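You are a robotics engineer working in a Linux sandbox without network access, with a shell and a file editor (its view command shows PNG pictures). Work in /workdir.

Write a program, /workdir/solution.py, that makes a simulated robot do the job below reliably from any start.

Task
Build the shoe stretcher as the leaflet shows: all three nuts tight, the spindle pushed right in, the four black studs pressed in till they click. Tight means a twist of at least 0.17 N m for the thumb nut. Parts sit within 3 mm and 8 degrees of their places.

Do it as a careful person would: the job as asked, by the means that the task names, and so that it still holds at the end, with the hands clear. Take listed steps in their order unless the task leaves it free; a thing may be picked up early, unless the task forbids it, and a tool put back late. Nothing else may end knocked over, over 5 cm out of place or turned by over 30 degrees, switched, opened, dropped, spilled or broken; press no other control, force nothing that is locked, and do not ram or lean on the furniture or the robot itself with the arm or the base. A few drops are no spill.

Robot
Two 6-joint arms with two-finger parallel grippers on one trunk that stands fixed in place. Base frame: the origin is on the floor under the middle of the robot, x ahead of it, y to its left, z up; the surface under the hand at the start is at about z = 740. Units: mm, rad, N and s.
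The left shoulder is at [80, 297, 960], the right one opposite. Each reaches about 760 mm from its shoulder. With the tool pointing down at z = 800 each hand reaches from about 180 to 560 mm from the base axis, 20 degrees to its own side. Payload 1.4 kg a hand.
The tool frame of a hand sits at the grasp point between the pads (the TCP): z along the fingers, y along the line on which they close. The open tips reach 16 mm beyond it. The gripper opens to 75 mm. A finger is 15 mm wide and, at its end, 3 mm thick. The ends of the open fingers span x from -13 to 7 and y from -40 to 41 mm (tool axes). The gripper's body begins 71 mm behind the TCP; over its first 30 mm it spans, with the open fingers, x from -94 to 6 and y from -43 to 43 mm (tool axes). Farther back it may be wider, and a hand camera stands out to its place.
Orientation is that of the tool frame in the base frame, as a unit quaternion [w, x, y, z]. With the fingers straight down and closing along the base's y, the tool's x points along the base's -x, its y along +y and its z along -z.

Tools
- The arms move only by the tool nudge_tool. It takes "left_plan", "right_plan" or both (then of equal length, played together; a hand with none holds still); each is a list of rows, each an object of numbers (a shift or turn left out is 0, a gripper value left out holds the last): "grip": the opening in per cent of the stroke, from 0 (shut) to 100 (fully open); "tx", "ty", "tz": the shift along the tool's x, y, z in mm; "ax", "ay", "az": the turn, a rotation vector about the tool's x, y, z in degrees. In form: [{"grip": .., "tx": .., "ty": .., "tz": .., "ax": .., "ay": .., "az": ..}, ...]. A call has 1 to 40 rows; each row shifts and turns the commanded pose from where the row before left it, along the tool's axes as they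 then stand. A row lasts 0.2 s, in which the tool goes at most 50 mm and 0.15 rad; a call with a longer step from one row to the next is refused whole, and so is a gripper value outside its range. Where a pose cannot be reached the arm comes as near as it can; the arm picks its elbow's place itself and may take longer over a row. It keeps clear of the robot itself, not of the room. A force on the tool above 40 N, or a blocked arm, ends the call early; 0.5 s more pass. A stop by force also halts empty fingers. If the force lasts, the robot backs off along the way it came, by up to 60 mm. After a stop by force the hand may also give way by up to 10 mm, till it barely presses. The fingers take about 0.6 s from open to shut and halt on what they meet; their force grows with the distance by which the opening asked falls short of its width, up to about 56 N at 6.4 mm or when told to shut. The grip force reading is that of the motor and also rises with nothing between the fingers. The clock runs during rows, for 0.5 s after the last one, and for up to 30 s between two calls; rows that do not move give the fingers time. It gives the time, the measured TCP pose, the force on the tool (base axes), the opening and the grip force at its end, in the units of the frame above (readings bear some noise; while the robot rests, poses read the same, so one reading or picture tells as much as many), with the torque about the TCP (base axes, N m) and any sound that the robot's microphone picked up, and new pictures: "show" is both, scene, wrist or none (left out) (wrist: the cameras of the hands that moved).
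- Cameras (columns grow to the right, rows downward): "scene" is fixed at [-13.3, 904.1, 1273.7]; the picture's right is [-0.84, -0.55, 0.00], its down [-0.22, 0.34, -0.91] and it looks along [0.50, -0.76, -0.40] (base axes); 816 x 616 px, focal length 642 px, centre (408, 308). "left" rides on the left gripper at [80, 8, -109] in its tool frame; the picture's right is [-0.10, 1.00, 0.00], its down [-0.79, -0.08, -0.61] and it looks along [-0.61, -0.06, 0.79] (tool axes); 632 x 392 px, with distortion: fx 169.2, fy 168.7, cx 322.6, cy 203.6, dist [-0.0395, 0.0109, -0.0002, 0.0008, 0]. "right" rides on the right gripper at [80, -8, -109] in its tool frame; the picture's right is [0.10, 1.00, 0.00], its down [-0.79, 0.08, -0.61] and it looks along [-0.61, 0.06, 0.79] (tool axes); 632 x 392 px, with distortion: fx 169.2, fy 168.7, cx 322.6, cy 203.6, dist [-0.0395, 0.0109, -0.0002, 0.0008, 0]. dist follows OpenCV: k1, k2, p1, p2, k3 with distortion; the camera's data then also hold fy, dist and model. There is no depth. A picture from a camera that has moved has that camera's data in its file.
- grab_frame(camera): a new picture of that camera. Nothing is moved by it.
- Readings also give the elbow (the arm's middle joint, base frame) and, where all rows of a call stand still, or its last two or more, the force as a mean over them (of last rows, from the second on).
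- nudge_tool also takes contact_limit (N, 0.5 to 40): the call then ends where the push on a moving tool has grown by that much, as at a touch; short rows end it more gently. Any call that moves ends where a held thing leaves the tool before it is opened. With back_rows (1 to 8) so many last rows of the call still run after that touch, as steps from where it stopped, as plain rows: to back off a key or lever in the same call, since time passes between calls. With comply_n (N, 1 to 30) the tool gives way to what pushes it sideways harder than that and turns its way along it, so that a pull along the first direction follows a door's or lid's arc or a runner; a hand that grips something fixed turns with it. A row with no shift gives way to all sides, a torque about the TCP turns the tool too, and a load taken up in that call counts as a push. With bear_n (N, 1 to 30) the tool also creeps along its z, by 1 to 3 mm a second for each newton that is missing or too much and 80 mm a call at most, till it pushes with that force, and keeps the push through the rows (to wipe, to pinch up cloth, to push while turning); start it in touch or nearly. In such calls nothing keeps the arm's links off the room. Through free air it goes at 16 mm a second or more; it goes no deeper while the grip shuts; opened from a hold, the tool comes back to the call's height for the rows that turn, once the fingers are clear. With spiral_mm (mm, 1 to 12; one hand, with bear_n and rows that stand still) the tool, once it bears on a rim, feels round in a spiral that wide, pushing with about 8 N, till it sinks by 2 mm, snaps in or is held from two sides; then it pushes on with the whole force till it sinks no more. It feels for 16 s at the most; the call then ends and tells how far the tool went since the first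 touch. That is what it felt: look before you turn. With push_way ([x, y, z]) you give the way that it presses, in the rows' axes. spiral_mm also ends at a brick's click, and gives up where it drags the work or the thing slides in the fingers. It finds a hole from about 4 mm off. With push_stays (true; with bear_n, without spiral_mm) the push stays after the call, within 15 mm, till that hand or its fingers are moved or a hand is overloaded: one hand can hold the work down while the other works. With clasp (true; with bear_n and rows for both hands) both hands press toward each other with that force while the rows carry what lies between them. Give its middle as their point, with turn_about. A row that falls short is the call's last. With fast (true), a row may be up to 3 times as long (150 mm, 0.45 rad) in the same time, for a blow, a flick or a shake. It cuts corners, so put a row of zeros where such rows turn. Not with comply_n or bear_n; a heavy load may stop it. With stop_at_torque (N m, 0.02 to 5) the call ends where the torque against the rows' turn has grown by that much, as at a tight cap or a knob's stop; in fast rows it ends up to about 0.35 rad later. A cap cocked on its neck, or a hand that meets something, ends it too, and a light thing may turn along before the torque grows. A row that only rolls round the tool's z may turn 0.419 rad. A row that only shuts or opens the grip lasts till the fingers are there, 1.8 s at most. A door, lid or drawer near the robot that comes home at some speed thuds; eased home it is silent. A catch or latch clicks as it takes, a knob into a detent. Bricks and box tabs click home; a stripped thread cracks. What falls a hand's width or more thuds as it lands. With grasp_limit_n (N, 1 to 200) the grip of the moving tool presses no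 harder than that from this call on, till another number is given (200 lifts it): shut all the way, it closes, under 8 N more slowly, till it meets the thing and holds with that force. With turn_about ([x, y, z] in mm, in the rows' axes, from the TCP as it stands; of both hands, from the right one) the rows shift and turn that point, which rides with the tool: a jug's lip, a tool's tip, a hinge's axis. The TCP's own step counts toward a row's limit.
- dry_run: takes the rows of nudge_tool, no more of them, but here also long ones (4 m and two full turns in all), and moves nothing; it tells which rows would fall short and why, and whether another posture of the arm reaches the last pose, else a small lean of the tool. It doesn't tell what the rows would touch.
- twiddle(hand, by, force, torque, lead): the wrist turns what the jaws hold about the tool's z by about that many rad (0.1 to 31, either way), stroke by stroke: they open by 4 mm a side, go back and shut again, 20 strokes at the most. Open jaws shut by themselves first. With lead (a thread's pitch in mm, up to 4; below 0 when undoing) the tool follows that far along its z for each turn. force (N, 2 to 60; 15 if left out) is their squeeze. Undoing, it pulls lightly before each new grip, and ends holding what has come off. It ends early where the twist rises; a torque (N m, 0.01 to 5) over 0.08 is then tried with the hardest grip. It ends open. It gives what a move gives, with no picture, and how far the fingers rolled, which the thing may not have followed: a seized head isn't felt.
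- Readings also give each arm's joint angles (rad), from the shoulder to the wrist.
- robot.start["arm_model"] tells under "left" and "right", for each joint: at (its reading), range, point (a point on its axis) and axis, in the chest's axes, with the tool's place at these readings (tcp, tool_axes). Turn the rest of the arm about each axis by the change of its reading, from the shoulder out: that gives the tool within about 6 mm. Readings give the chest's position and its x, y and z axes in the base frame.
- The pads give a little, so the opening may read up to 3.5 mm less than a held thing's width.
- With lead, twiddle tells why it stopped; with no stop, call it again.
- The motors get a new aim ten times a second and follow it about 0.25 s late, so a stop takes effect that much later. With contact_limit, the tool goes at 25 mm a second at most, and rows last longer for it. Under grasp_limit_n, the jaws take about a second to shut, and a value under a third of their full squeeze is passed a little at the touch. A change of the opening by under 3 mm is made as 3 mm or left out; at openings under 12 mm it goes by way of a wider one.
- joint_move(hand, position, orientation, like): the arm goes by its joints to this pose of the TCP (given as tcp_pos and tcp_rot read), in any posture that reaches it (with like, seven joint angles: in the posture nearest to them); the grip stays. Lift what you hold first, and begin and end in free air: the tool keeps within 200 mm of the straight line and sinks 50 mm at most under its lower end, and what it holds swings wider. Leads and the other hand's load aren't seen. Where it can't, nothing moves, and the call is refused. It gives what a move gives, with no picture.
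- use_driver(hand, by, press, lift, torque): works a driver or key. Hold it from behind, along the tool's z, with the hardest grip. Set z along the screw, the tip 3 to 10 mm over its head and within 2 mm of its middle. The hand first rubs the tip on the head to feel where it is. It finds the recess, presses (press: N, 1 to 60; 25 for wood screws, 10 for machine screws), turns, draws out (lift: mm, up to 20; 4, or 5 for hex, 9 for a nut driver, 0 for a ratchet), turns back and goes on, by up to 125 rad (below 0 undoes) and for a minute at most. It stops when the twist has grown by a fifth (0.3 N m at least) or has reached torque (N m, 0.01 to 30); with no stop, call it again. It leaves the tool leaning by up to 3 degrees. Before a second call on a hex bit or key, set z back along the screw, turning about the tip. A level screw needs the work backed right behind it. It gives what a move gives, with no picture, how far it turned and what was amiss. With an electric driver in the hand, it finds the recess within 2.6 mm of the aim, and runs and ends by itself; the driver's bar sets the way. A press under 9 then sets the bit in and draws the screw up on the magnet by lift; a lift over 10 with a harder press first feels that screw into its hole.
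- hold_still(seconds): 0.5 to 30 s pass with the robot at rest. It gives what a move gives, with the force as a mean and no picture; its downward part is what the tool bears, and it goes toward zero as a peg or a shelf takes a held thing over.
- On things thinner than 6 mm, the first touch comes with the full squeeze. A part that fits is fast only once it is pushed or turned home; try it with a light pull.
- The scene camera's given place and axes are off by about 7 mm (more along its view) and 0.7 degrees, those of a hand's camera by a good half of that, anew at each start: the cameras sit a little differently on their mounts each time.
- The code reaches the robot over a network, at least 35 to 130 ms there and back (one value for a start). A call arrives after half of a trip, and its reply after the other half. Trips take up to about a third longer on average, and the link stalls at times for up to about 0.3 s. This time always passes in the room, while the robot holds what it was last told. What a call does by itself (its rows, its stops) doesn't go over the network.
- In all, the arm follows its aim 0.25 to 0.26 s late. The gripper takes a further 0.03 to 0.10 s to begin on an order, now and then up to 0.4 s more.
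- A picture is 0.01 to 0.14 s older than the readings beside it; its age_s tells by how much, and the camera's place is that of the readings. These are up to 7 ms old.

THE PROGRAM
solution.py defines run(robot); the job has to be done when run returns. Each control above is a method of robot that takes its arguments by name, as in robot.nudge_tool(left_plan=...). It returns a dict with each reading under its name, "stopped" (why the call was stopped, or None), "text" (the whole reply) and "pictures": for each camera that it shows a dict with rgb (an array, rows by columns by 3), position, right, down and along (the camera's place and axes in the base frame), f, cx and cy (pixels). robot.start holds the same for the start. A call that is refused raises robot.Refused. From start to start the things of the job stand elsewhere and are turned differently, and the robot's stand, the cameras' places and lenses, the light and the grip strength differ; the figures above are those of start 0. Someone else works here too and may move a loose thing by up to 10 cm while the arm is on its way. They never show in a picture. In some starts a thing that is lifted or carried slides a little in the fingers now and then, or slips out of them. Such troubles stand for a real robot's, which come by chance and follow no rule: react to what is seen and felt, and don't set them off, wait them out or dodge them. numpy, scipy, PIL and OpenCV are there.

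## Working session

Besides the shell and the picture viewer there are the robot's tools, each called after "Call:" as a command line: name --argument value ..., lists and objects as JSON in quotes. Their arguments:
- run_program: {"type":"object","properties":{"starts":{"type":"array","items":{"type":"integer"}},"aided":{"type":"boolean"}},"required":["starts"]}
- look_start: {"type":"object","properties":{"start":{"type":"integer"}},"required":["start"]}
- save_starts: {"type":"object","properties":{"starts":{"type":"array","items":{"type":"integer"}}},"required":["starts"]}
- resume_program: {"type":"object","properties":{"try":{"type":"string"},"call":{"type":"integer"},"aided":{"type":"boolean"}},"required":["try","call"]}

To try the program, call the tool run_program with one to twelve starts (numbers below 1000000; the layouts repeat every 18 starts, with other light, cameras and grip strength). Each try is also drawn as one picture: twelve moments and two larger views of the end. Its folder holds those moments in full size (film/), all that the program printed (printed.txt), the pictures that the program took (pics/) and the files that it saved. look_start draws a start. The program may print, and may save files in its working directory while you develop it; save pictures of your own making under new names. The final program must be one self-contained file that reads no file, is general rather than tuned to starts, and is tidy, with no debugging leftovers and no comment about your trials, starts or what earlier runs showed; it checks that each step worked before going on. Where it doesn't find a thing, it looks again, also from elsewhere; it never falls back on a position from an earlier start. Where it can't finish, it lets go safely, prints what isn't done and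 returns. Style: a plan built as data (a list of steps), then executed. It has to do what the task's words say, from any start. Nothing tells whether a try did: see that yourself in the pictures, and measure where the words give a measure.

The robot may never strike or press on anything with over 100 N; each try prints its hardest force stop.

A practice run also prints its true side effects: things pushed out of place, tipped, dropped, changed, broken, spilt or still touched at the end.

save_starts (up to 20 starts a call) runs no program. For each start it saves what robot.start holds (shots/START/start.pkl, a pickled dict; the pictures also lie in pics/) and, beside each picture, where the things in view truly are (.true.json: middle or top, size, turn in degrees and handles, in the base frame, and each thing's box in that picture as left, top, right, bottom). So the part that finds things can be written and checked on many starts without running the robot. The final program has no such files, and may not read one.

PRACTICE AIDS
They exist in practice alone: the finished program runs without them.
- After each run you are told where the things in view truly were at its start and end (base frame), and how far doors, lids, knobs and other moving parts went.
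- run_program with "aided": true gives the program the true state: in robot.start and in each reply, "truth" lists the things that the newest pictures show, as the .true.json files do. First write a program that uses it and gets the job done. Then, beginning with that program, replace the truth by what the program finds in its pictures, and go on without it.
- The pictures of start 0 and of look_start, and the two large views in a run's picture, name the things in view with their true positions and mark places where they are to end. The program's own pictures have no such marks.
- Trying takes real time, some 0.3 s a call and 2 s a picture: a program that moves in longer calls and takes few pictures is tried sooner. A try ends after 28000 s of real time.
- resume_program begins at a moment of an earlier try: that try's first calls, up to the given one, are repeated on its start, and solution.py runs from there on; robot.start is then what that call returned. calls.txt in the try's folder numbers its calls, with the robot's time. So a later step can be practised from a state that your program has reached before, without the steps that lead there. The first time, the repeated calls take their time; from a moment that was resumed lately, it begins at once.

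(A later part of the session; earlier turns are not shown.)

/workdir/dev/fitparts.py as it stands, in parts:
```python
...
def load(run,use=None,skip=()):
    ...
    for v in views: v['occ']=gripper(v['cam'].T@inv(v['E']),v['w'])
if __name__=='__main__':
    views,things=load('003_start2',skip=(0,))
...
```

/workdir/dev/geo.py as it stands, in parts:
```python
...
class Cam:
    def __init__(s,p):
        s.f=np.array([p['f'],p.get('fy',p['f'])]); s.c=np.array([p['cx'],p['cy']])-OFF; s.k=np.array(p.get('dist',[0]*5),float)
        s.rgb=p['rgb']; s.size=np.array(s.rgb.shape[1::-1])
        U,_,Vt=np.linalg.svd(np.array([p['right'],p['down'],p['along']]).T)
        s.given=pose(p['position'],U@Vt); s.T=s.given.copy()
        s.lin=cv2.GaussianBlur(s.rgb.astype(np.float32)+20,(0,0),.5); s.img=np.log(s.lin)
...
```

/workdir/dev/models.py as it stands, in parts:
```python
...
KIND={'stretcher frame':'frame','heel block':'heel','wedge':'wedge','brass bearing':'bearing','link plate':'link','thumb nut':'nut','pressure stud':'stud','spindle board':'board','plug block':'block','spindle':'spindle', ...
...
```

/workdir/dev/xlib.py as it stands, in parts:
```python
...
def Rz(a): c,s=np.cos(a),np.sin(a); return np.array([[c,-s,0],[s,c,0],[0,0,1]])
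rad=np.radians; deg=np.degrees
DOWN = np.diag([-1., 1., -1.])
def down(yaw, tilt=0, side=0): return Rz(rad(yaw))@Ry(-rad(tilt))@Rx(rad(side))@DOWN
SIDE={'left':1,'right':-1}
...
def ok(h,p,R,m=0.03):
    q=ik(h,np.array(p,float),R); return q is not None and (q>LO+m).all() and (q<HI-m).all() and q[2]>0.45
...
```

```bash
cd /workdir/dev; export OMP_NUM_THREADS=1 OPENBLAS_NUM_THREADS=1; cat > lay.py <<'E'
from ba import *
from xlib import ok,down,Rz,Ry,Rx,DOWN,rad
import glob
def layout(s):
    out=[]
    for f in glob.glob(f'/workdir/shots/{s}/pics/*.true.json'):
        d=json.load(open(f)); d=d if isinstance(d,list) else d['things']
        for t in d:
            if not any(u['name']==t['name'] and np.linalg.norm(np.subtract(u['centre'],t['centre']))<5 for u in out): out.append(t)
    return out
if __name__=='__main__':
  for s in range(18):
    L=layout(s); line=[]
    for t in sorted(L,key=lambda t:KIND.get(t['name'],'z')):
        k=KIND.get(t['name'])
        if k in(None,'stud','board','block'): continue
        x,y,z=t['centre']; best=None
        yaws={'nut':range(0,360,15),'bearing':(0,90,180,270),'heel':(0,90,180,270),'link':(90,270),'wedge':(0,180)}.get(k,(0,180))
        p=np.array([x,y,765.])
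        if k=='spindle': p+=Rz(rad(t['yaw']))@[-90,0,0]
        for mis in (0,15,30,45,60,75):
          for tilt in (0,15,30,45,60):
            for h in SIDE:
                for a in yaws:
                  for m in (mis,-mis):
                    for sg in (1,-1):
                        if best is None and ok(h,p,down(t['yaw']+a+m,sg*tilt)) and ok(h,p+[0,0,50],down(t['yaw']+a+m,sg*tilt)): best=(h[0],sg*tilt,m)
        if k=='nut' and best[1:]==(0,0): continue
        line.append(f"{k}({x:.0f},{y:.0f},{t['yaw']:.0f})"+(best[0] if best and best[1:]==(0,0) else str(best).replace(' ','').replace("'",'')))
    print(s,' '.join(line))
E
python lay.py
```

```text
0 bearing(715,503,-21)(l,60,15) frame(473,122,-100)l heel(481,387,-124)l link(592,283,-3)(l,0,15) spindle(658,359,-93)(l,60,-15) toeL(648,-169,-105)(r,-60,0) toeR(549,-120,-106)(r,15,0) wedge(409,319,163)l
1 bearing(370,43,-62)l frame(328,138,-178)l heel(458,-39,-155)l link(528,137,8)l spindle(577,224,-82)l toeL(563,-359,-82)r toeR(448,-304,-87)r wedge(283,206,104)l
2 bearing(231,43,-143)l frame(317,-83,-145)l heel(307,354,-64)l link(412,89,7)l spindle(463,175,-83)l toeL(466,-279,-94)r toeR(398,-293,-94)r wedge(252,250,16)l
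3 bearing(610,103,-146)(l,30,0) frame(490,-87,83)r heel(254,-126,-125)l link(511,202,8)l spindle(560,289,-82)l toeL(539,-315,-98)r toeR(444,-319,-85)r wedge(355,139,167)l
4 bearing(316,305,-38)l frame(455,-56,-8)r heel(419,398,160)l link(560,147,9)l spindle(608,235,-81)(l,0,15) toeL(612,-354,-127)(r,-15,0) toeR(500,-205,-104)r wedge(427,73,17)l
5 bearing(653,147,-141)(l,45,0) frame(557,-126,47)(r,15,0) heel(317,33,-33)l link(526,125,0)l spindle(586,204,-90)(l,0,-15) toeL(616,-358,-94)(r,60,15) toeR(498,-361,-107)r wedge(683,309,178)(l,45,0)
6 bearing(318,16,46)l frame(461,3,123)r heel(364,222,110)l link(502,293,8)l spindle(552,379,-82)l toeL(561,-212,-68)r toeR(426,-194,-77)r wedge(283,298,121)l
7 bearing(763,200,-20)(l,60,0) frame(461,-177,-177)r heel(561,-92,165)(r,30,0) link(496,68,9)l spindle(544,156,-81)l toeL(657,-302,-91)(r,-30,-30) toeR(565,-386,-87)r wedge(385,340,176)l
8 bearing(437,97,12)l frame(545,51,105)(l,30,0) heel(422,-10,87)l link(613,263,-25)(l,-15,0) nut(603,-128,72)(r,30,0) spindle(703,309,-115)(l,60,-30) toeL(721,-158,-66)(r,60,45) toeR(587,-254,-74)r wedge(484,262,172)l
9 bearing(399,140,-179)l frame(550,-10,8)(l,30,0) heel(385,262,-131)l link(603,250,18)(l,-15,0) spindle(637,344,-72)(l,-30,15) toeL(624,-219,-113)(r,-15,0) toeR(527,-296,-80)r wedge(349,88,130)l
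10 bearing(337,227,73)l frame(500,65,56)l heel(384,377,3)l link(506,250,-4)l spindle(572,325,-94)l toeL(578,-276,-90)r toeR(510,-284,-90)r wedge(331,77,8)l
11 bearing(489,132,-95)l frame(495,-68,2)(r,15,0) heel(664,142,64)(l,45,0) link(592,309,-3)(l,0,-15) spindle(658,385,-93)(l,60,-15) toeL(638,-241,-110)(r,-30,0) toeR(544,-229,-95)r wedge(450,329,128)l
12 bearing(343,121,-103)l frame(540,-91,117)r heel(402,191,-24)l link(577,171,-21)(r,60,0) spindle(663,223,-111)(l,60,-15) toeL(731,-337,-106)(r,60,-45) toeR(532,-331,-82)r wedge(336,-33,41)l
13 bearing(519,39,56)(l,15,0) frame(379,-18,-122)l heel(609,-132,64)(r,30,0) link(560,140,-3)l spindle(625,216,-93)(l,60,-15) toeL(636,-282,-82)(r,60,15) toeR(542,-281,-86)r wedge(691,176,61)(l,60,-30)
14 bearing(446,-41,40)l frame(339,54,114)l heel(440,-159,-147)r link(498,209,-15)l spindle(579,268,-105)(l,-15,0) toeL(659,-290,-61)(r,-45,0) toeR(484,-362,-73)r wedge(393,250,-128)l
15 bearing(522,131,155)l frame(243,-5,91)l heel(413,120,177)l link(504,271,-8)l spindle(576,340,-98)(l,-15,0) toeL(560,-98,-89)(r,-15,0) toeR(453,-248,-97)r wedge(363,43,-15)l
16 bearing(305,73,-159)l frame(459,90,93)l heel(363,264,-7)l link(525,283,20)l spindle(556,379,-70)l toeL(602,-234,-75)(r,-15,15) toeR(512,-218,-94)r wedge(289,358,-129)l
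17 bearing(299,217,163)l frame(427,1,24)l heel(275,129,161)l link(512,160,11)l spindle(556,250,-79)l toeL(607,-265,-107)(r,-15,0) toeR(491,-349,-91)r wedge(348,223,73)l
```

```bash
mkdir -p /workdir/src; cd /workdir/src
cat > p0_head.py <<'E'
"""Builds the shoe stretcher.

The wrist cameras find the parts by fitting outline models to their pictures. The same fits
calibrate the arms and show how a part lies in the fingers. PLAN, at the end of the file, lists
the steps of the leaflet; each step is carried out, checked and, if need be, repeated.
Units are mm and rad; a pose is a 4x4 matrix.
"""
import itertools
from dataclasses import dataclass

import cv2
import numpy as np
from scipy.interpolate import PchipInterpolator
from scipy.spatial import ConvexHull, HalfspaceIntersection
from scipy.spatial.transform import Rotation

TABLE = 740.0
DEG = np.pi / 180
X, Y, Z = np.eye(3)


class Trouble(Exception):
    """A step did not go as intended and has to be begun again."""


# ---------------------------------------------------------------- poses

def unit(v):
    v = np.asarray(v, float)
    return v / np.maximum(np.linalg.norm(v, axis=-1, keepdims=True), 1e-12)


def norm(v):
    return np.linalg.norm(v, axis=-1)


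def pose(place=(0, 0, 0), turn=None):
    """The pose at a place, turned by a rotation vector or matrix."""
    T = np.eye(4)
    T[:3, 3] = place
    if turn is not None:
        turn = np.asarray(turn, float)
        T[:3, :3] = turn if turn.ndim == 2 else cv2.Rodrigues(turn)[0]
    return T


def shift(x=0.0, y=0.0, z=0.0):
    return pose((x, y, z))


def spin(axis, degrees, about=(0, 0, 0)):
    """A turn about an axis through a point."""
    T = pose(turn=np.asarray(axis) * degrees * DEG)
    T[:3, 3] = about - T[:3, :3] @ about
    return T


def flat(x, y, yaw=0.0, z=TABLE):
    return pose((x, y, z), Z * yaw * DEG)


def inverse(T):
    return pose(-T[:3, :3].T @ T[:3, 3], T[:3, :3].T)


def carry(T, points):
    return np.asarray(points, float) @ T[:3, :3].T + T[:3, 3]


def turn_of(T):
    return Rotation.from_matrix(T[:3, :3]).as_rotvec()


def yaw_of(T):
    return np.arctan2(T[1, 0], T[0, 0]) / DEG


def gap_between(A, B):
    """Distance in mm and angle in degrees between two poses."""
    return norm(A[:3, 3] - B[:3, 3]), norm(turn_of(inverse(A) @ B)) / DEG


def blend(A, B, share):
    T = A @ pose(turn=turn_of(inverse(A) @ B) * share)
    T[:3, 3] = A[:3, 3] + (B[:3, 3] - A[:3, 3]) * share
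    return T


def twist_map(T):
    """Maps a small (turn, shift) in the axes of T to one about the base origin."""
    M = np.kron(np.eye(2), T[:3, :3])
    M[3:, :3] = np.cross(T[:3, 3], T[:3, :3].T).T
    return M
E
cat > p1_shapes.py <<'E'


# ---------------------------------------------------------------- shapes

BLUE, WOOD, BRASS, BLACK, RED, WHITE, STEEL, HOLE = range(8)


def prism(corners, low, high):
    return [(x, y, z) for x, y in corners for z in (low, high)]


def box(x0, x1, y0, y1, low, high):
    return prism(itertools.product((x0, x1), (y0, y1)), low, high)


def lathe(profile, x=0.0, y=0.0, sides=24):
    """A round body from (radius, height) pairs."""
    angles = np.arange(sides) * 2 * np.pi / sides
    grow = np.cos(np.pi / sides) ** -0.5
    return [(x + r * grow * np.cos(a), y + r * grow * np.sin(a), z) for r, z in profile for a in angles]


def lathe_x(profile, sides=24):
    return np.array(lathe(profile, sides=sides))[:, [2, 0, 1]]


def rounded(corners, radii, steps=6):
    corners, out = np.array(corners, float), []
    for i, (p, r) in enumerate(zip(corners, radii)):
        a, b = unit(corners[i - 1] - p), unit(corners[(i + 1) % len(corners)] - p)
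        half = np.arccos(a @ b) / 2
        centre = p + unit(a + b) * r / np.sin(half)
        u, v = p + a * r / np.tan(half) - centre, p + b * r / np.tan(half) - centre
        out += [centre + unit(u * (1 - t) + v * t) * r for t in np.linspace(0, 1, steps)]
    return out


class Shape:
    """A union of convex solids with round marks on it, and sample points along its edges."""

    def __init__(self, solids, marks=(), step=1.5, crease=40):
        self.planes, self.corners, self.colours, rows = [], [], [], []
        for k, (points, colour) in enumerate(solids):
            hull = ConvexHull(np.array(points, float))
            self.planes.append(np.unique(hull.equations.round(5), axis=0))
            self.corners.append(hull.points[hull.vertices])
            self.colours.append(colour)
            rows += [(*row, colour, k) for row in self._edges(hull, step, crease)]
        rows = np.array(rows)
        outside = np.ones(len(rows), bool)
        for (k, planes), normal in itertools.product(enumerate(self.planes), (rows[:, 6:9], rows[:, 9:12])):
            probe = rows[:, :3] + 0.15 * normal
            outside &= (rows[:, -1] == k) | ((probe @ planes[:, :3].T + planes[:, 3]).max(1) > 0.05)
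        rows = np.array([*rows[outside], *((*row, HOLE, -1) for mark in marks for row in self._mark(*mark))])
        self.points, self.tangents, self.face_a, self.face_b = np.split(rows[:, :12], 4, axis=1)
        self.lengths, self.sharp, self.colour = rows[:, 12], rows[:, 13] > 0, rows[:, 14].astype(int)
        self.vertices = np.vstack(self.corners)
        self.middle = (self.vertices.min(0) + self.vertices.max(0)) / 2
        self.radius = norm(self.vertices - self.middle).max()
        self.balls = [(c.mean(0), norm(c - c.mean(0)).max()) for c in self.corners]

    @staticmethod
    def _edges(hull, step, crease):
        normals = hull.equations[:, :3]
        for f, (triangle, neighbours) in enumerate(zip(hull.simplices, hull.neighbors)):
            for j, g in enumerate(neighbours):
                bend = normals[f] @ normals[g]
                if g > f and bend < 1 - 1e-7:
                    a, b = hull.points[triangle[j - 2]], hull.points[triangle[j - 1]]
                    length = norm(b - a)
                    count = max(1, round(length / step))
                    for t in (np.arange(count) + 0.5) / count:
                        yield (*(a + t * (b - a)), *((b - a) / length), *normals[f], *normals[g],
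                               length / count, bend < np.cos(crease * DEG))

    @staticmethod
    def _mark(centre, normal, radius):
        u = unit(np.cross(normal, (0.3, 0.5, 0.1)))
        count = round(2 * np.pi * radius)
        for a in np.arange(count) * 2 * np.pi / count:
            out = np.cos(a) * u + np.sin(a) * np.cross(normal, u)
            yield (*(centre + radius * out), *np.cross(normal, out), *normal, *out, 1.0, False)

    def hides(self, eye, points):
        """Which points lie behind this shape, seen from the eye."""
        far = norm(points - eye)
        rays, hidden = (points - eye) / far[:, None], np.zeros(len(points), bool)
        for planes, (centre, radius) in zip(self.planes, self.balls):
            along = rays @ (centre - eye)
            near = (centre - eye) @ (centre - eye) - along ** 2 < radius ** 2
            i = np.flatnonzero(near & (along - radius < far) & ~hidden)
            if len(i):
                slope = rays[i] @ planes[:, :3].T
                slope[np.abs(slope) < 1e-9] = 1e-9
                hit = -(planes[:, :3] @ eye + planes[:, 3] + 0.05) / slope
                enter, leave = np.where(slope < 0, hit, -1e9).max(1), np.where(slope > 0, hit, 1e9).min(1)
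                hidden[i] = (enter < leave) & (enter < far[i] - 0.8) & (leave > 0)
        return hidden

    def visible(self, eye):
        """The edge points seen from the eye, and which of them are on the silhouette."""
        to_eye = unit(eye - self.points)
        a, b = (to_eye * self.face_a).sum(1), (to_eye * self.face_b).sum(1)
        mark = self.colour == HOLE
        rim = (a * b < 0) & ~mark
        i = np.flatnonzero(rim | (self.sharp & (a > 0) & (b > 0)) | (mark & (a > 0.25)))
        i = i[~self.hides(eye, self.points[i])]
        return i, rim[i]

    def clearance(self, points):
        """How far each point is from the shape, at least; negative inside."""
        out = norm(points - self.middle) - self.radius
        near = out < 40
        if near.any():
            out[near] = np.min([(points[near] @ p[:, :3].T + p[:, 3]).max(1) for p in self.planes], axis=0)
        return out


def frame_shape():
    plate = rounded([(9.9, -30.9), (107.7, -23.9), (107.7, 23.9), (9.9, 30.9)], [6] * 4)
    pins = [(27, 24, 2.9, 50.6), (27, -24, 2.9, 50.6), (-90, 13.5, 2.9, 49.8), (-90, -13.5, 2.45, 14.9),
            (98, 16, 2.45, 8.9), (98, -16, 2.45, 8.9)]
    solids = [(box(-107.9, -73.1, -23.9, 23.9, 0, 3.5), BLUE), (box(-74, 11, -8.95, 8.95, 0, 3.5), BLUE),
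              (prism(plate, 0, 3.5), BLUE)]
    return Shape(solids + [(lathe([(r, 2.5), (r, h - 0.6), (r - 0.6, h)], x, y, 16), STEEL) for x, y, r, h in pins])


TOE_HOLE = (-53.0, 2.0, 30.8)
TOE_SOCKETS = ((-8.0, 3.1, 34.9), (32.0, -5.9, 30.3))


def toe_shape(side):
    stations = (-66, -40, -10, 20, 40, 52, 60, 66)
    width = PchipInterpolator(stations, (30.2, 36.4, 39.6, 40.8, 35.3, 29.2, 21.7, 10.1))
    height = PchipInterpolator(stations, (34.9, 37.0, 35.1, 31.1, 27.6, 23.1, 17.9, 8.6))
    points, inner = [], -20.9
    for x in (-66, -53, -40, -25, -10, 5, 20, 30, 40, 46, 52, 56, 60, 63, 66):
        w, h = width(x), height(x)
        points += [(x, inner, 0), (x, inner + 0.935 * w, 0)]
        points += [(x, inner + w * np.cos(a) ** 0.49, h * (0.07 + 0.93 * np.sin(a) ** 0.49))
                   for a in np.linspace(0, np.pi / 2, 9)]
    planes = np.unique(ConvexHull(points).equations.round(7), axis=0)
    solids = []
    for x0, x1, y0, top in ((-67, -37.3, -11.5, 30.8), (-38.3, -22.8, -17, 50), (-23.8, 6.5, -9.5, 50),
                            (5.5, 70, inner, 50)):
        cuts = [[-1, 0, 0, x0], [1, 0, 0, -x1], [0, -1, 0, y0], [0, 0, 1, -top]]
        piece = HalfspaceIntersection(np.vstack([planes, cuts]), np.array([(x0 + x1) / 2, y0 + 2, 5.0]))
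        solids.append((piece.intersections * [1, side, 1], WOOD))
    solids += [(lathe([(5.5, z - 6), (5.5, z)], x, side * y), BRASS) for x, y, z in TOE_SOCKETS]
    marks = [((x, side * y, z), Z, r) for (x, y, z), r in zip((TOE_HOLE, *TOE_SOCKETS), (3.35, 2.8, 2.8))]
    return Shape(solids, marks, crease=55)


def heel_shape():
    def section(e):
        corners = [(-17.4 + e, -24.6 + e), (17.8 - e, -24.6 + e), (17.8 - e, 24.6 - e), (-17.4 + e, 24.6 - e)]
        return rounded(corners, [8.2 - e, 3 - e / 2, 3 - e / 2, 17.4 - e], 7)

    marks = [((2.1, 13.5, 33.2), Z, 3.3), ((-17.4, 0, 14.2), -X, 4.1), ((17.8, 0, 14.2), X, 4.1)]
    return Shape([(prism(section(0), 0, 31.7) + prism(section(1.5), 0, 33.2), WOOD)], marks, crease=50)


def finger_shape(side):
    def section(z, back, inner, outer):
        return [(7, 0, z), (7, side * outer, z), (back, side * inner, z), (back, side * max(outer * 0.7, inner + 0.5), z)]

    tip = section(14.5, -6.7, 0, 2.3) + [(x, side * y, 16) for x in (5.4, -4.7) for y in (0, 1.6)]
    middle = section(-11.6, -26.3, 0, 7)
    root = section(-44.5, -63.9, 5.3, 20.7) + section(-58, -63.9, 7.5, 26)
    return Shape([(tip + middle, BLACK), (middle + root, BLACK)], crease=179)


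SHAPES = {
    "frame": frame_shape(),
    "left toe": toe_shape(1),
    "right toe": toe_shape(-1),
    "heel": heel_shape(),
    "wedge": Shape([(prism([(x, s * y) for x, y in ((-13.4, 11.8), (2, 11.8), (13.1, 5.9)) for s in (1, -1)],
                           0, 39.2), BLACK)], [((-13.4, 0, 14), -X, 4.5)]),
    "bearing": Shape([(box(-10.8, 10.8, -9.8, 9.8, 0, 29.6), BRASS)],
                     [((10.8 * s, 0, 14.3), s * X, 4.5) for s in (1, -1)]),
    "link": Shape([(box(-11.8, 11.8, -31.9, 31.9, 0, 3.6), STEEL)], [((0, 24 * s, 3.6), Z, 3.55) for s in (1, -1)]),
    "nut": Shape([(lathe([(10.3, 4.3), (11.3, 5.3), (11.3, 12.6), (10.3, 13.6)], sides=32), BRASS),
                  (lathe([(7.2, 0), (7.2, 5.3)]), BRASS)], [((0, 0, 13.6), Z, 3.1), ((0, 0, 0), -Z, 3.1)], crease=50),
    "stud": Shape([(lathe([(7.8, 6), (7.8, 15), (6.3, 18.5), (4.1, 19.7)]), BLACK)], crease=60),
    "spindle": Shape([(lathe_x([(3.85, -58.4), (3.85, 117.7), (2.1, 120.2)], 16), STEEL),
                      (lathe_x([(7.9, -57.4), (8.7, -74)]), RED),
                      (lathe_x([(8.7, -74), (12.3, -95), (11.9, -113), (6.9, -119.7)]), RED)], crease=70),
    "board": Shape([(box(-119.9, 119.9, -64.8, 64.8, 0, 7.2), WOOD)], step=3),
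    "rack": Shape([(box(-75, 75, -19.85, 19.85, 0, 13.3), WOOD)], step=3),
}
FINGERS = {side: finger_shape(side) for side in (1, -1)}
PALM = Shape([(box(-94, 12, -45, 45, -101, -70), BLACK), (box(-90, 12, -70, 70, -80, -52), BLACK),
              (lathe([(32, -100), (32, -260)], -44, 0, 8), BLACK)], step=30)
E
cat > p2_arm.py <<'E'


# ---------------------------------------------------------------- arm geometry

SIDES = {"left": 1, "right": -1}
JOINT_LOW = np.array([-2.58, -1.53, 0.42, -1.53, -1.53, -2.05])
JOINT_HIGH = np.array([2.58, 2.05, 3.05, 1.53, 1.53, 2.05])
UPPER_ARM, FOREARM, WRIST = 264.0, (245.0, 60.0), 74.0
FLANGE = np.array([-44.0, 0.0, -166.3])
DOWN = spin(Y, 180)


def arm_base(side):
    return np.array([60.0, 300.0 * side, 960.0])


def arm_chain(side, q):
    """The frames of the six joints, then that of the tool."""
    links = ((arm_base(side), Z * q[0]), (X * 20, Y * q[1]), (Z * UPPER_ARM, Y * (q[2] - np.pi / 2)),
             ((FOREARM[0], 0, FOREARM[1]), Y * (q[3] - np.pi / 2)), (-Z * WRIST, X * q[4]), ((0, 0, 0), Z * q[5]),
             (FLANGE, Y * np.pi))
    return list(itertools.accumulate((pose(*link) for link in links), np.matmul))


def arm_joints(side, T):
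    """The joint angles for one tool pose or a stack of them; beyond reach the elbow reads below its limit."""
    M = T[..., :3, :3] @ DOWN[:3, :3]
    wrist = T[..., :3, 3] - M @ FLANGE - arm_base(side)
    yaw = np.arctan2(wrist[..., 1], wrist[..., 0])
    c, s = np.cos(yaw)[..., None], np.sin(yaw)[..., None]
    out, across = c * M[..., 0, :] + s * M[..., 1, :], c * M[..., 1, :] - s * M[..., 0, :]
    pitch = np.arctan2(out[..., 2], M[..., 2, 2])
    r = np.hypot(wrist[..., 0], wrist[..., 1]) - 20 + WRIST * np.sin(pitch)
    z = wrist[..., 2] + WRIST * np.cos(pitch)
    forearm = np.hypot(*FOREARM)
    bend = np.arccos(np.clip((r * r + z * z - UPPER_ARM ** 2 - forearm ** 2) / (2 * UPPER_ARM * forearm), -1, 1))
    shoulder = np.arctan2(r, z) - np.arctan2(forearm * np.sin(bend), UPPER_ARM + forearm * np.cos(bend))
    elbow = bend + np.arctan2(FOREARM[1], FOREARM[0])
    return np.stack([yaw, shoulder, elbow, pitch - shoulder - elbow + np.pi,
                     np.arcsin(np.clip(-across[..., 2], -1, 1)), np.arctan2(across[..., 0], across[..., 1])], -1)


def tool_pose(place, yaw=0.0, tilt=0.0, lean=0.0):
    """Fingers down with the camera behind them as seen along the yaw, then tilted forward and leant aside."""
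    return pose(place, Z * yaw * DEG) @ spin(Y, -tilt) @ spin(X, lean) @ DOWN
E
cat > p3_see.py <<'E'


# ---------------------------------------------------------------- pictures

def sample(image, pixels):
    pixels = pixels.astype(np.float32)
    return cv2.remap(image, pixels[..., 0], pixels[..., 1], cv2.INTER_LINEAR, borderMode=cv2.BORDER_REPLICATE)


def step_up(value, width):
    return 0.5 + 0.5 * np.tanh(value / width)


@dataclass
class Outline:
    """Edge points of a shape in a picture."""
    points: np.ndarray
    pixels: np.ndarray
    normals: np.ndarray
    rim: np.ndarray
    colour: np.ndarray
    weight: np.ndarray


class View:
    """A picture with the pose of its camera."""

    def __init__(self, picture):
        self.focal = np.array([picture["f"], picture.get("fy", picture["f"])])
        self.centre = np.array([picture["cx"], picture["cy"]]) - 0.5
        self.lens = np.array(picture.get("dist", [0] * 5), float)
        self.image = cv2.GaussianBlur(np.asarray(picture["rgb"], np.float32) + 20, (0, 0), 0.5)
        self.size = np.array(self.image.shape[1::-1])
        axes = np.array([picture["right"], picture["down"], picture["along"]]).T
        self.pose = pose(picture["position"], Rotation.from_matrix(axes).as_matrix())
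        self.colours, self.blurred = None, {}

    def pixels(self, seen):
        """Where points given in the camera's axes fall."""
        x = seen[..., :2] / np.maximum(seen[..., 2:], 1e-3)
        r2 = np.minimum((x * x).sum(-1, keepdims=True), 8)
        k1, k2, p1, p2 = self.lens[:4]
        skew = 2 * x[..., :1] * x[..., 1:] * [p1, p2] + (r2 + 2 * x * x) * [p2, p1]
        return (x * (1 + k1 * r2 + k2 * r2 * r2) + skew) * self.focal + self.centre

    def project(self, points):
        return self.pixels(carry(inverse(self.pose), points))

    def inside(self, pixels, margin=3):
        return (pixels > margin).all(-1) & (pixels < self.size - 1 - margin).all(-1)

    def ground(self, pixels, height=TABLE):
        """Where the pixels' rays meet a level plane; rays that miss it end far away."""
        matrix = np.array([[self.focal[0], 0, self.centre[0]], [0, self.focal[1], self.centre[1]], [0, 0, 1]])
        x = cv2.undistortPointsIter(np.asarray(pixels, float).reshape(-1, 1, 2), matrix, self.lens,
                                    None, None, (1, 20, 0)).reshape(-1, 2)
        rays = np.c_[x, np.ones(len(x))] @ self.pose[:3, :3].T
        return self.pose[:3, 3] + rays * (height - self.pose[2, 3]) / np.minimum(rays[:, 2:], -1e-3)

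    def sort_colours(self):
        """Rates every pixel for each material, by how it differs from the bare table."""
        light = np.log(self.image)
        grid = np.mgrid[10:self.size[0]:12, 10:self.size[1] // 2:8].reshape(2, -1).T
        spots = self.ground(grid)
        ahead = (spots[:, 0] > 200) & (spots[:, 0] < 750) & (np.abs(spots[:, 1]) < 550)
        tones = light[grid[:, 1], grid[:, 0]][ahead if ahead.sum() > 50 else slice(None)]
        warmth = tones[:, 0] - tones[:, 2]
        light = light - np.median(tones[np.abs(warmth - np.percentile(warmth, 30, method="nearest")) < 0.06], 0)
        warmth, level = light[..., 0] - light[..., 2], light.mean(2)
        warm, blue = step_up(warmth - 0.22, 0.1), step_up(-warmth - 0.3, 0.14)
        plain = (1 - warm) * (1 - blue)
        red = warm * step_up(light[..., 0] - 2 * light[..., 1] + light[..., 2] - 0.25, 0.12)
        maps = {BLUE: blue, WOOD: warm - red, BRASS: warm - red, BLACK: step_up(-level - 0.4, 0.2) * plain,
                RED: red, WHITE: step_up(level - 0.25, 0.1) * plain, STEEL: 1 - warm}
        self.colours = np.stack([maps[c] for c in sorted(maps)], -1).astype(np.float32)

    def soft_colours(self, blur):
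        if blur not in self.blurred:
            self.blurred[blur] = cv2.GaussianBlur(self.colours, (0, 0), blur)
        return self.blurred[blur]

    def outline(self, shape, T, screens=(), spacing=1.5):
        """The shape's edge points that no screen, a (shape, pose) pair, hides."""
        eye = self.pose[:3, 3]
        i, rim = shape.visible(carry(inverse(T), eye))
        M = inverse(self.pose) @ T
        seen = carry(M, shape.points[i])
        pixels = self.pixels(seen)
        along = (self.pixels(seen + 0.2 * shape.tangents[i] @ M[:3, :3].T) - pixels) / 0.2
        normals = unit(along[:, ::-1] * [1, -1])
        outward = shape.face_b[i] + shape.face_a[i] * (shape.colour[i] != HOLE)[:, None]
        normals *= np.sign(((self.pixels(seen + 0.2 * outward @ M[:3, :3].T) - pixels) * normals).sum(1))[:, None]
        weight = shape.lengths[i] * norm(along) / spacing
        keep = (seen[:, 2] > 15) & self.inside(pixels) & (i * 0.618034 % 1 < weight)
        points, middle = carry(T, shape.points[i]), carry(T, shape.middle) - eye
        for screen, S in screens:
            other = carry(S, screen.middle) - eye
            cone = screen.radius / norm(other) + shape.radius / norm(middle)
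            if keep.any() and (cone > 0.9 or norm(unit(other) - unit(middle)) < 1.3 * cone):
                back = inverse(S)
                keep[keep] = ~screen.hides(carry(back, eye), carry(back, points[keep]))
        return Outline(points[keep], pixels[keep], normals[keep], rim[keep], shape.colour[i[keep]],
                       np.clip(weight[keep], 1, 2))

    def edges(self, outline, reach):
        """For each outline point, how far off the picture's nearest edge is and how strong it is."""
        steps = np.arange(-reach - 1, reach + 1.01, 0.5)
        lines = outline.pixels[:, None] + steps[:, None] * outline.normals[:, None]
        aside = outline.normals[:, None, ::-1] * [0.7, -0.7]
        profile = sum(sample(self.image, lines + k * aside) for k in (-1, 0, 1))
        change = (profile[:, 2:] - profile[:, :-2]) / profile.mean(1, keepdims=True)
        level = change.mean(2, keepdims=True)
        slope = np.sqrt(level[..., 0] ** 2 + 1.5 * ((change - level) ** 2).sum(2))
        inner, steps = slope[:, 1:-1], steps[2:-2]
        peaks = (inner >= slope[:, 2:]) & (inner > slope[:, :-2])
        best = np.argmax(peaks * np.sqrt(inner) * np.exp(-0.5 * (steps / (0.8 * reach)) ** 2), axis=1)
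        rows = np.arange(len(best))
        a, b, c = (slope[rows, best + k] for k in range(3))
        offset = steps[best] + 0.25 * (a - c) / np.minimum(a - 2 * b + c, -1e-6)
        return np.clip(offset, -reach, reach), b * peaks.any(1)

    def evidence(self, outline, reach, T):
        """Normal equations for the small move, in the axes of T, that lays the outline on the edges."""
        if len(outline.points) < 6:
            return np.zeros((6, 6)), np.zeros(6)
        offset, strength = self.edges(outline, reach)
        seen = carry(inverse(self.pose), outline.points)
        axes = (inverse(self.pose) @ T)[:3, :3].T
        slide = ((self.pixels(seen + 0.01 * axes[:, None]) - outline.pixels) * outline.normals).sum(2).T / 0.01
        rows = np.c_[np.cross(carry(inverse(T), outline.points), slide), slide]
        weight = outline.weight * np.clip((strength - 0.03) / 0.12, 0, 1) / (1 + (offset / max(reach / 3, 0.5)) ** 2) ** 2
        weight *= np.where(outline.colour == STEEL, 1.2, 2.0)
        return rows.T @ (rows * weight[:, None]), rows.T @ (weight * offset)

    def agreement(self, outline):
        """From 0 to 1: how well edges and colours bear the outline out."""
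        if outline.rim.sum() < 6:
            return 0.0
        offset, strength = self.edges(outline, 2)
        hit = np.clip((strength - 0.03) / 0.05, 0, 1) * np.exp(-0.5 * (offset / 0.55) ** 2)
        return float(np.average(hit, weights=outline.weight * np.where(outline.rim, 1, 0.5)))

    def search(self, outline, T, spread, rounds=6, tries=250):
        """The pose near T, within a spread of (turn, shift) in its axes, that best fits the colours."""
        use = outline.rim & ((outline.colour != STEEL) | (outline.colour[outline.rim] == STEEL).all())
        if use.sum() < 6:
            return T, 0.0
        points, normals, colour = carry(inverse(T), outline.points[use]), outline.normals[use], outline.colour[use]
        spread = np.array(spread, float) + 1e-9
        mean, width, M = np.zeros(6), spread.copy(), inverse(self.pose) @ T
        first = np.clip(spread[3:].max() * self.focal[0] / norm(M[:3, 3]), 1, 6)
        dice = np.random.default_rng(0)
        for k in range(rounds):
            blur = max(1, round(first * 0.65 ** k))
            moves = mean + dice.normal(size=(tries, 6)) * width * (np.arange(tries) > 0)[:, None]
            moved = points @ Rotation.from_rotvec(moves[:, :3]).as_matrix().transpose(0, 2, 1) + moves[:, None, 3:]
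            pixels, colours = self.pixels(carry(M, moved)), self.soft_colours(blur)
            spots = [np.clip(np.rint(pixels + s * blur * normals).astype(int), 0, self.size - 1) for s in (-1.2, 1.2)]
            within, without = (colours[p[..., 1], p[..., 0], colour] for p in spots)
            score = (within - without).mean(1) - 0.003 * ((moves / spread) ** 2).sum(1)
            best = moves[np.argsort(-score)[:tries // 15]]
            mean, width = best.mean(0), 1.1 * best.std(0) + 0.1 * width
        return T @ pose(mean[3:], mean[:3]), float(score.max())

    def refine(self, shape, T, spread, screens=(), reaches=(3, 2, 1.5)):
        """The pose near T, within the spread, that best fits the edges."""
        prior, moved = np.diag(np.square(spread)), np.zeros(6)
        for reach in reaches:
            H, g = self.evidence(self.outline(shape, T, screens), reach, T)
            step = np.linalg.solve(np.eye(6) + prior @ H, prior @ (g + H @ moved)) - moved
            T, moved = T @ pose(step[3:], step[:3]), moved + step
        return T
E
```

```text
(no output)
```

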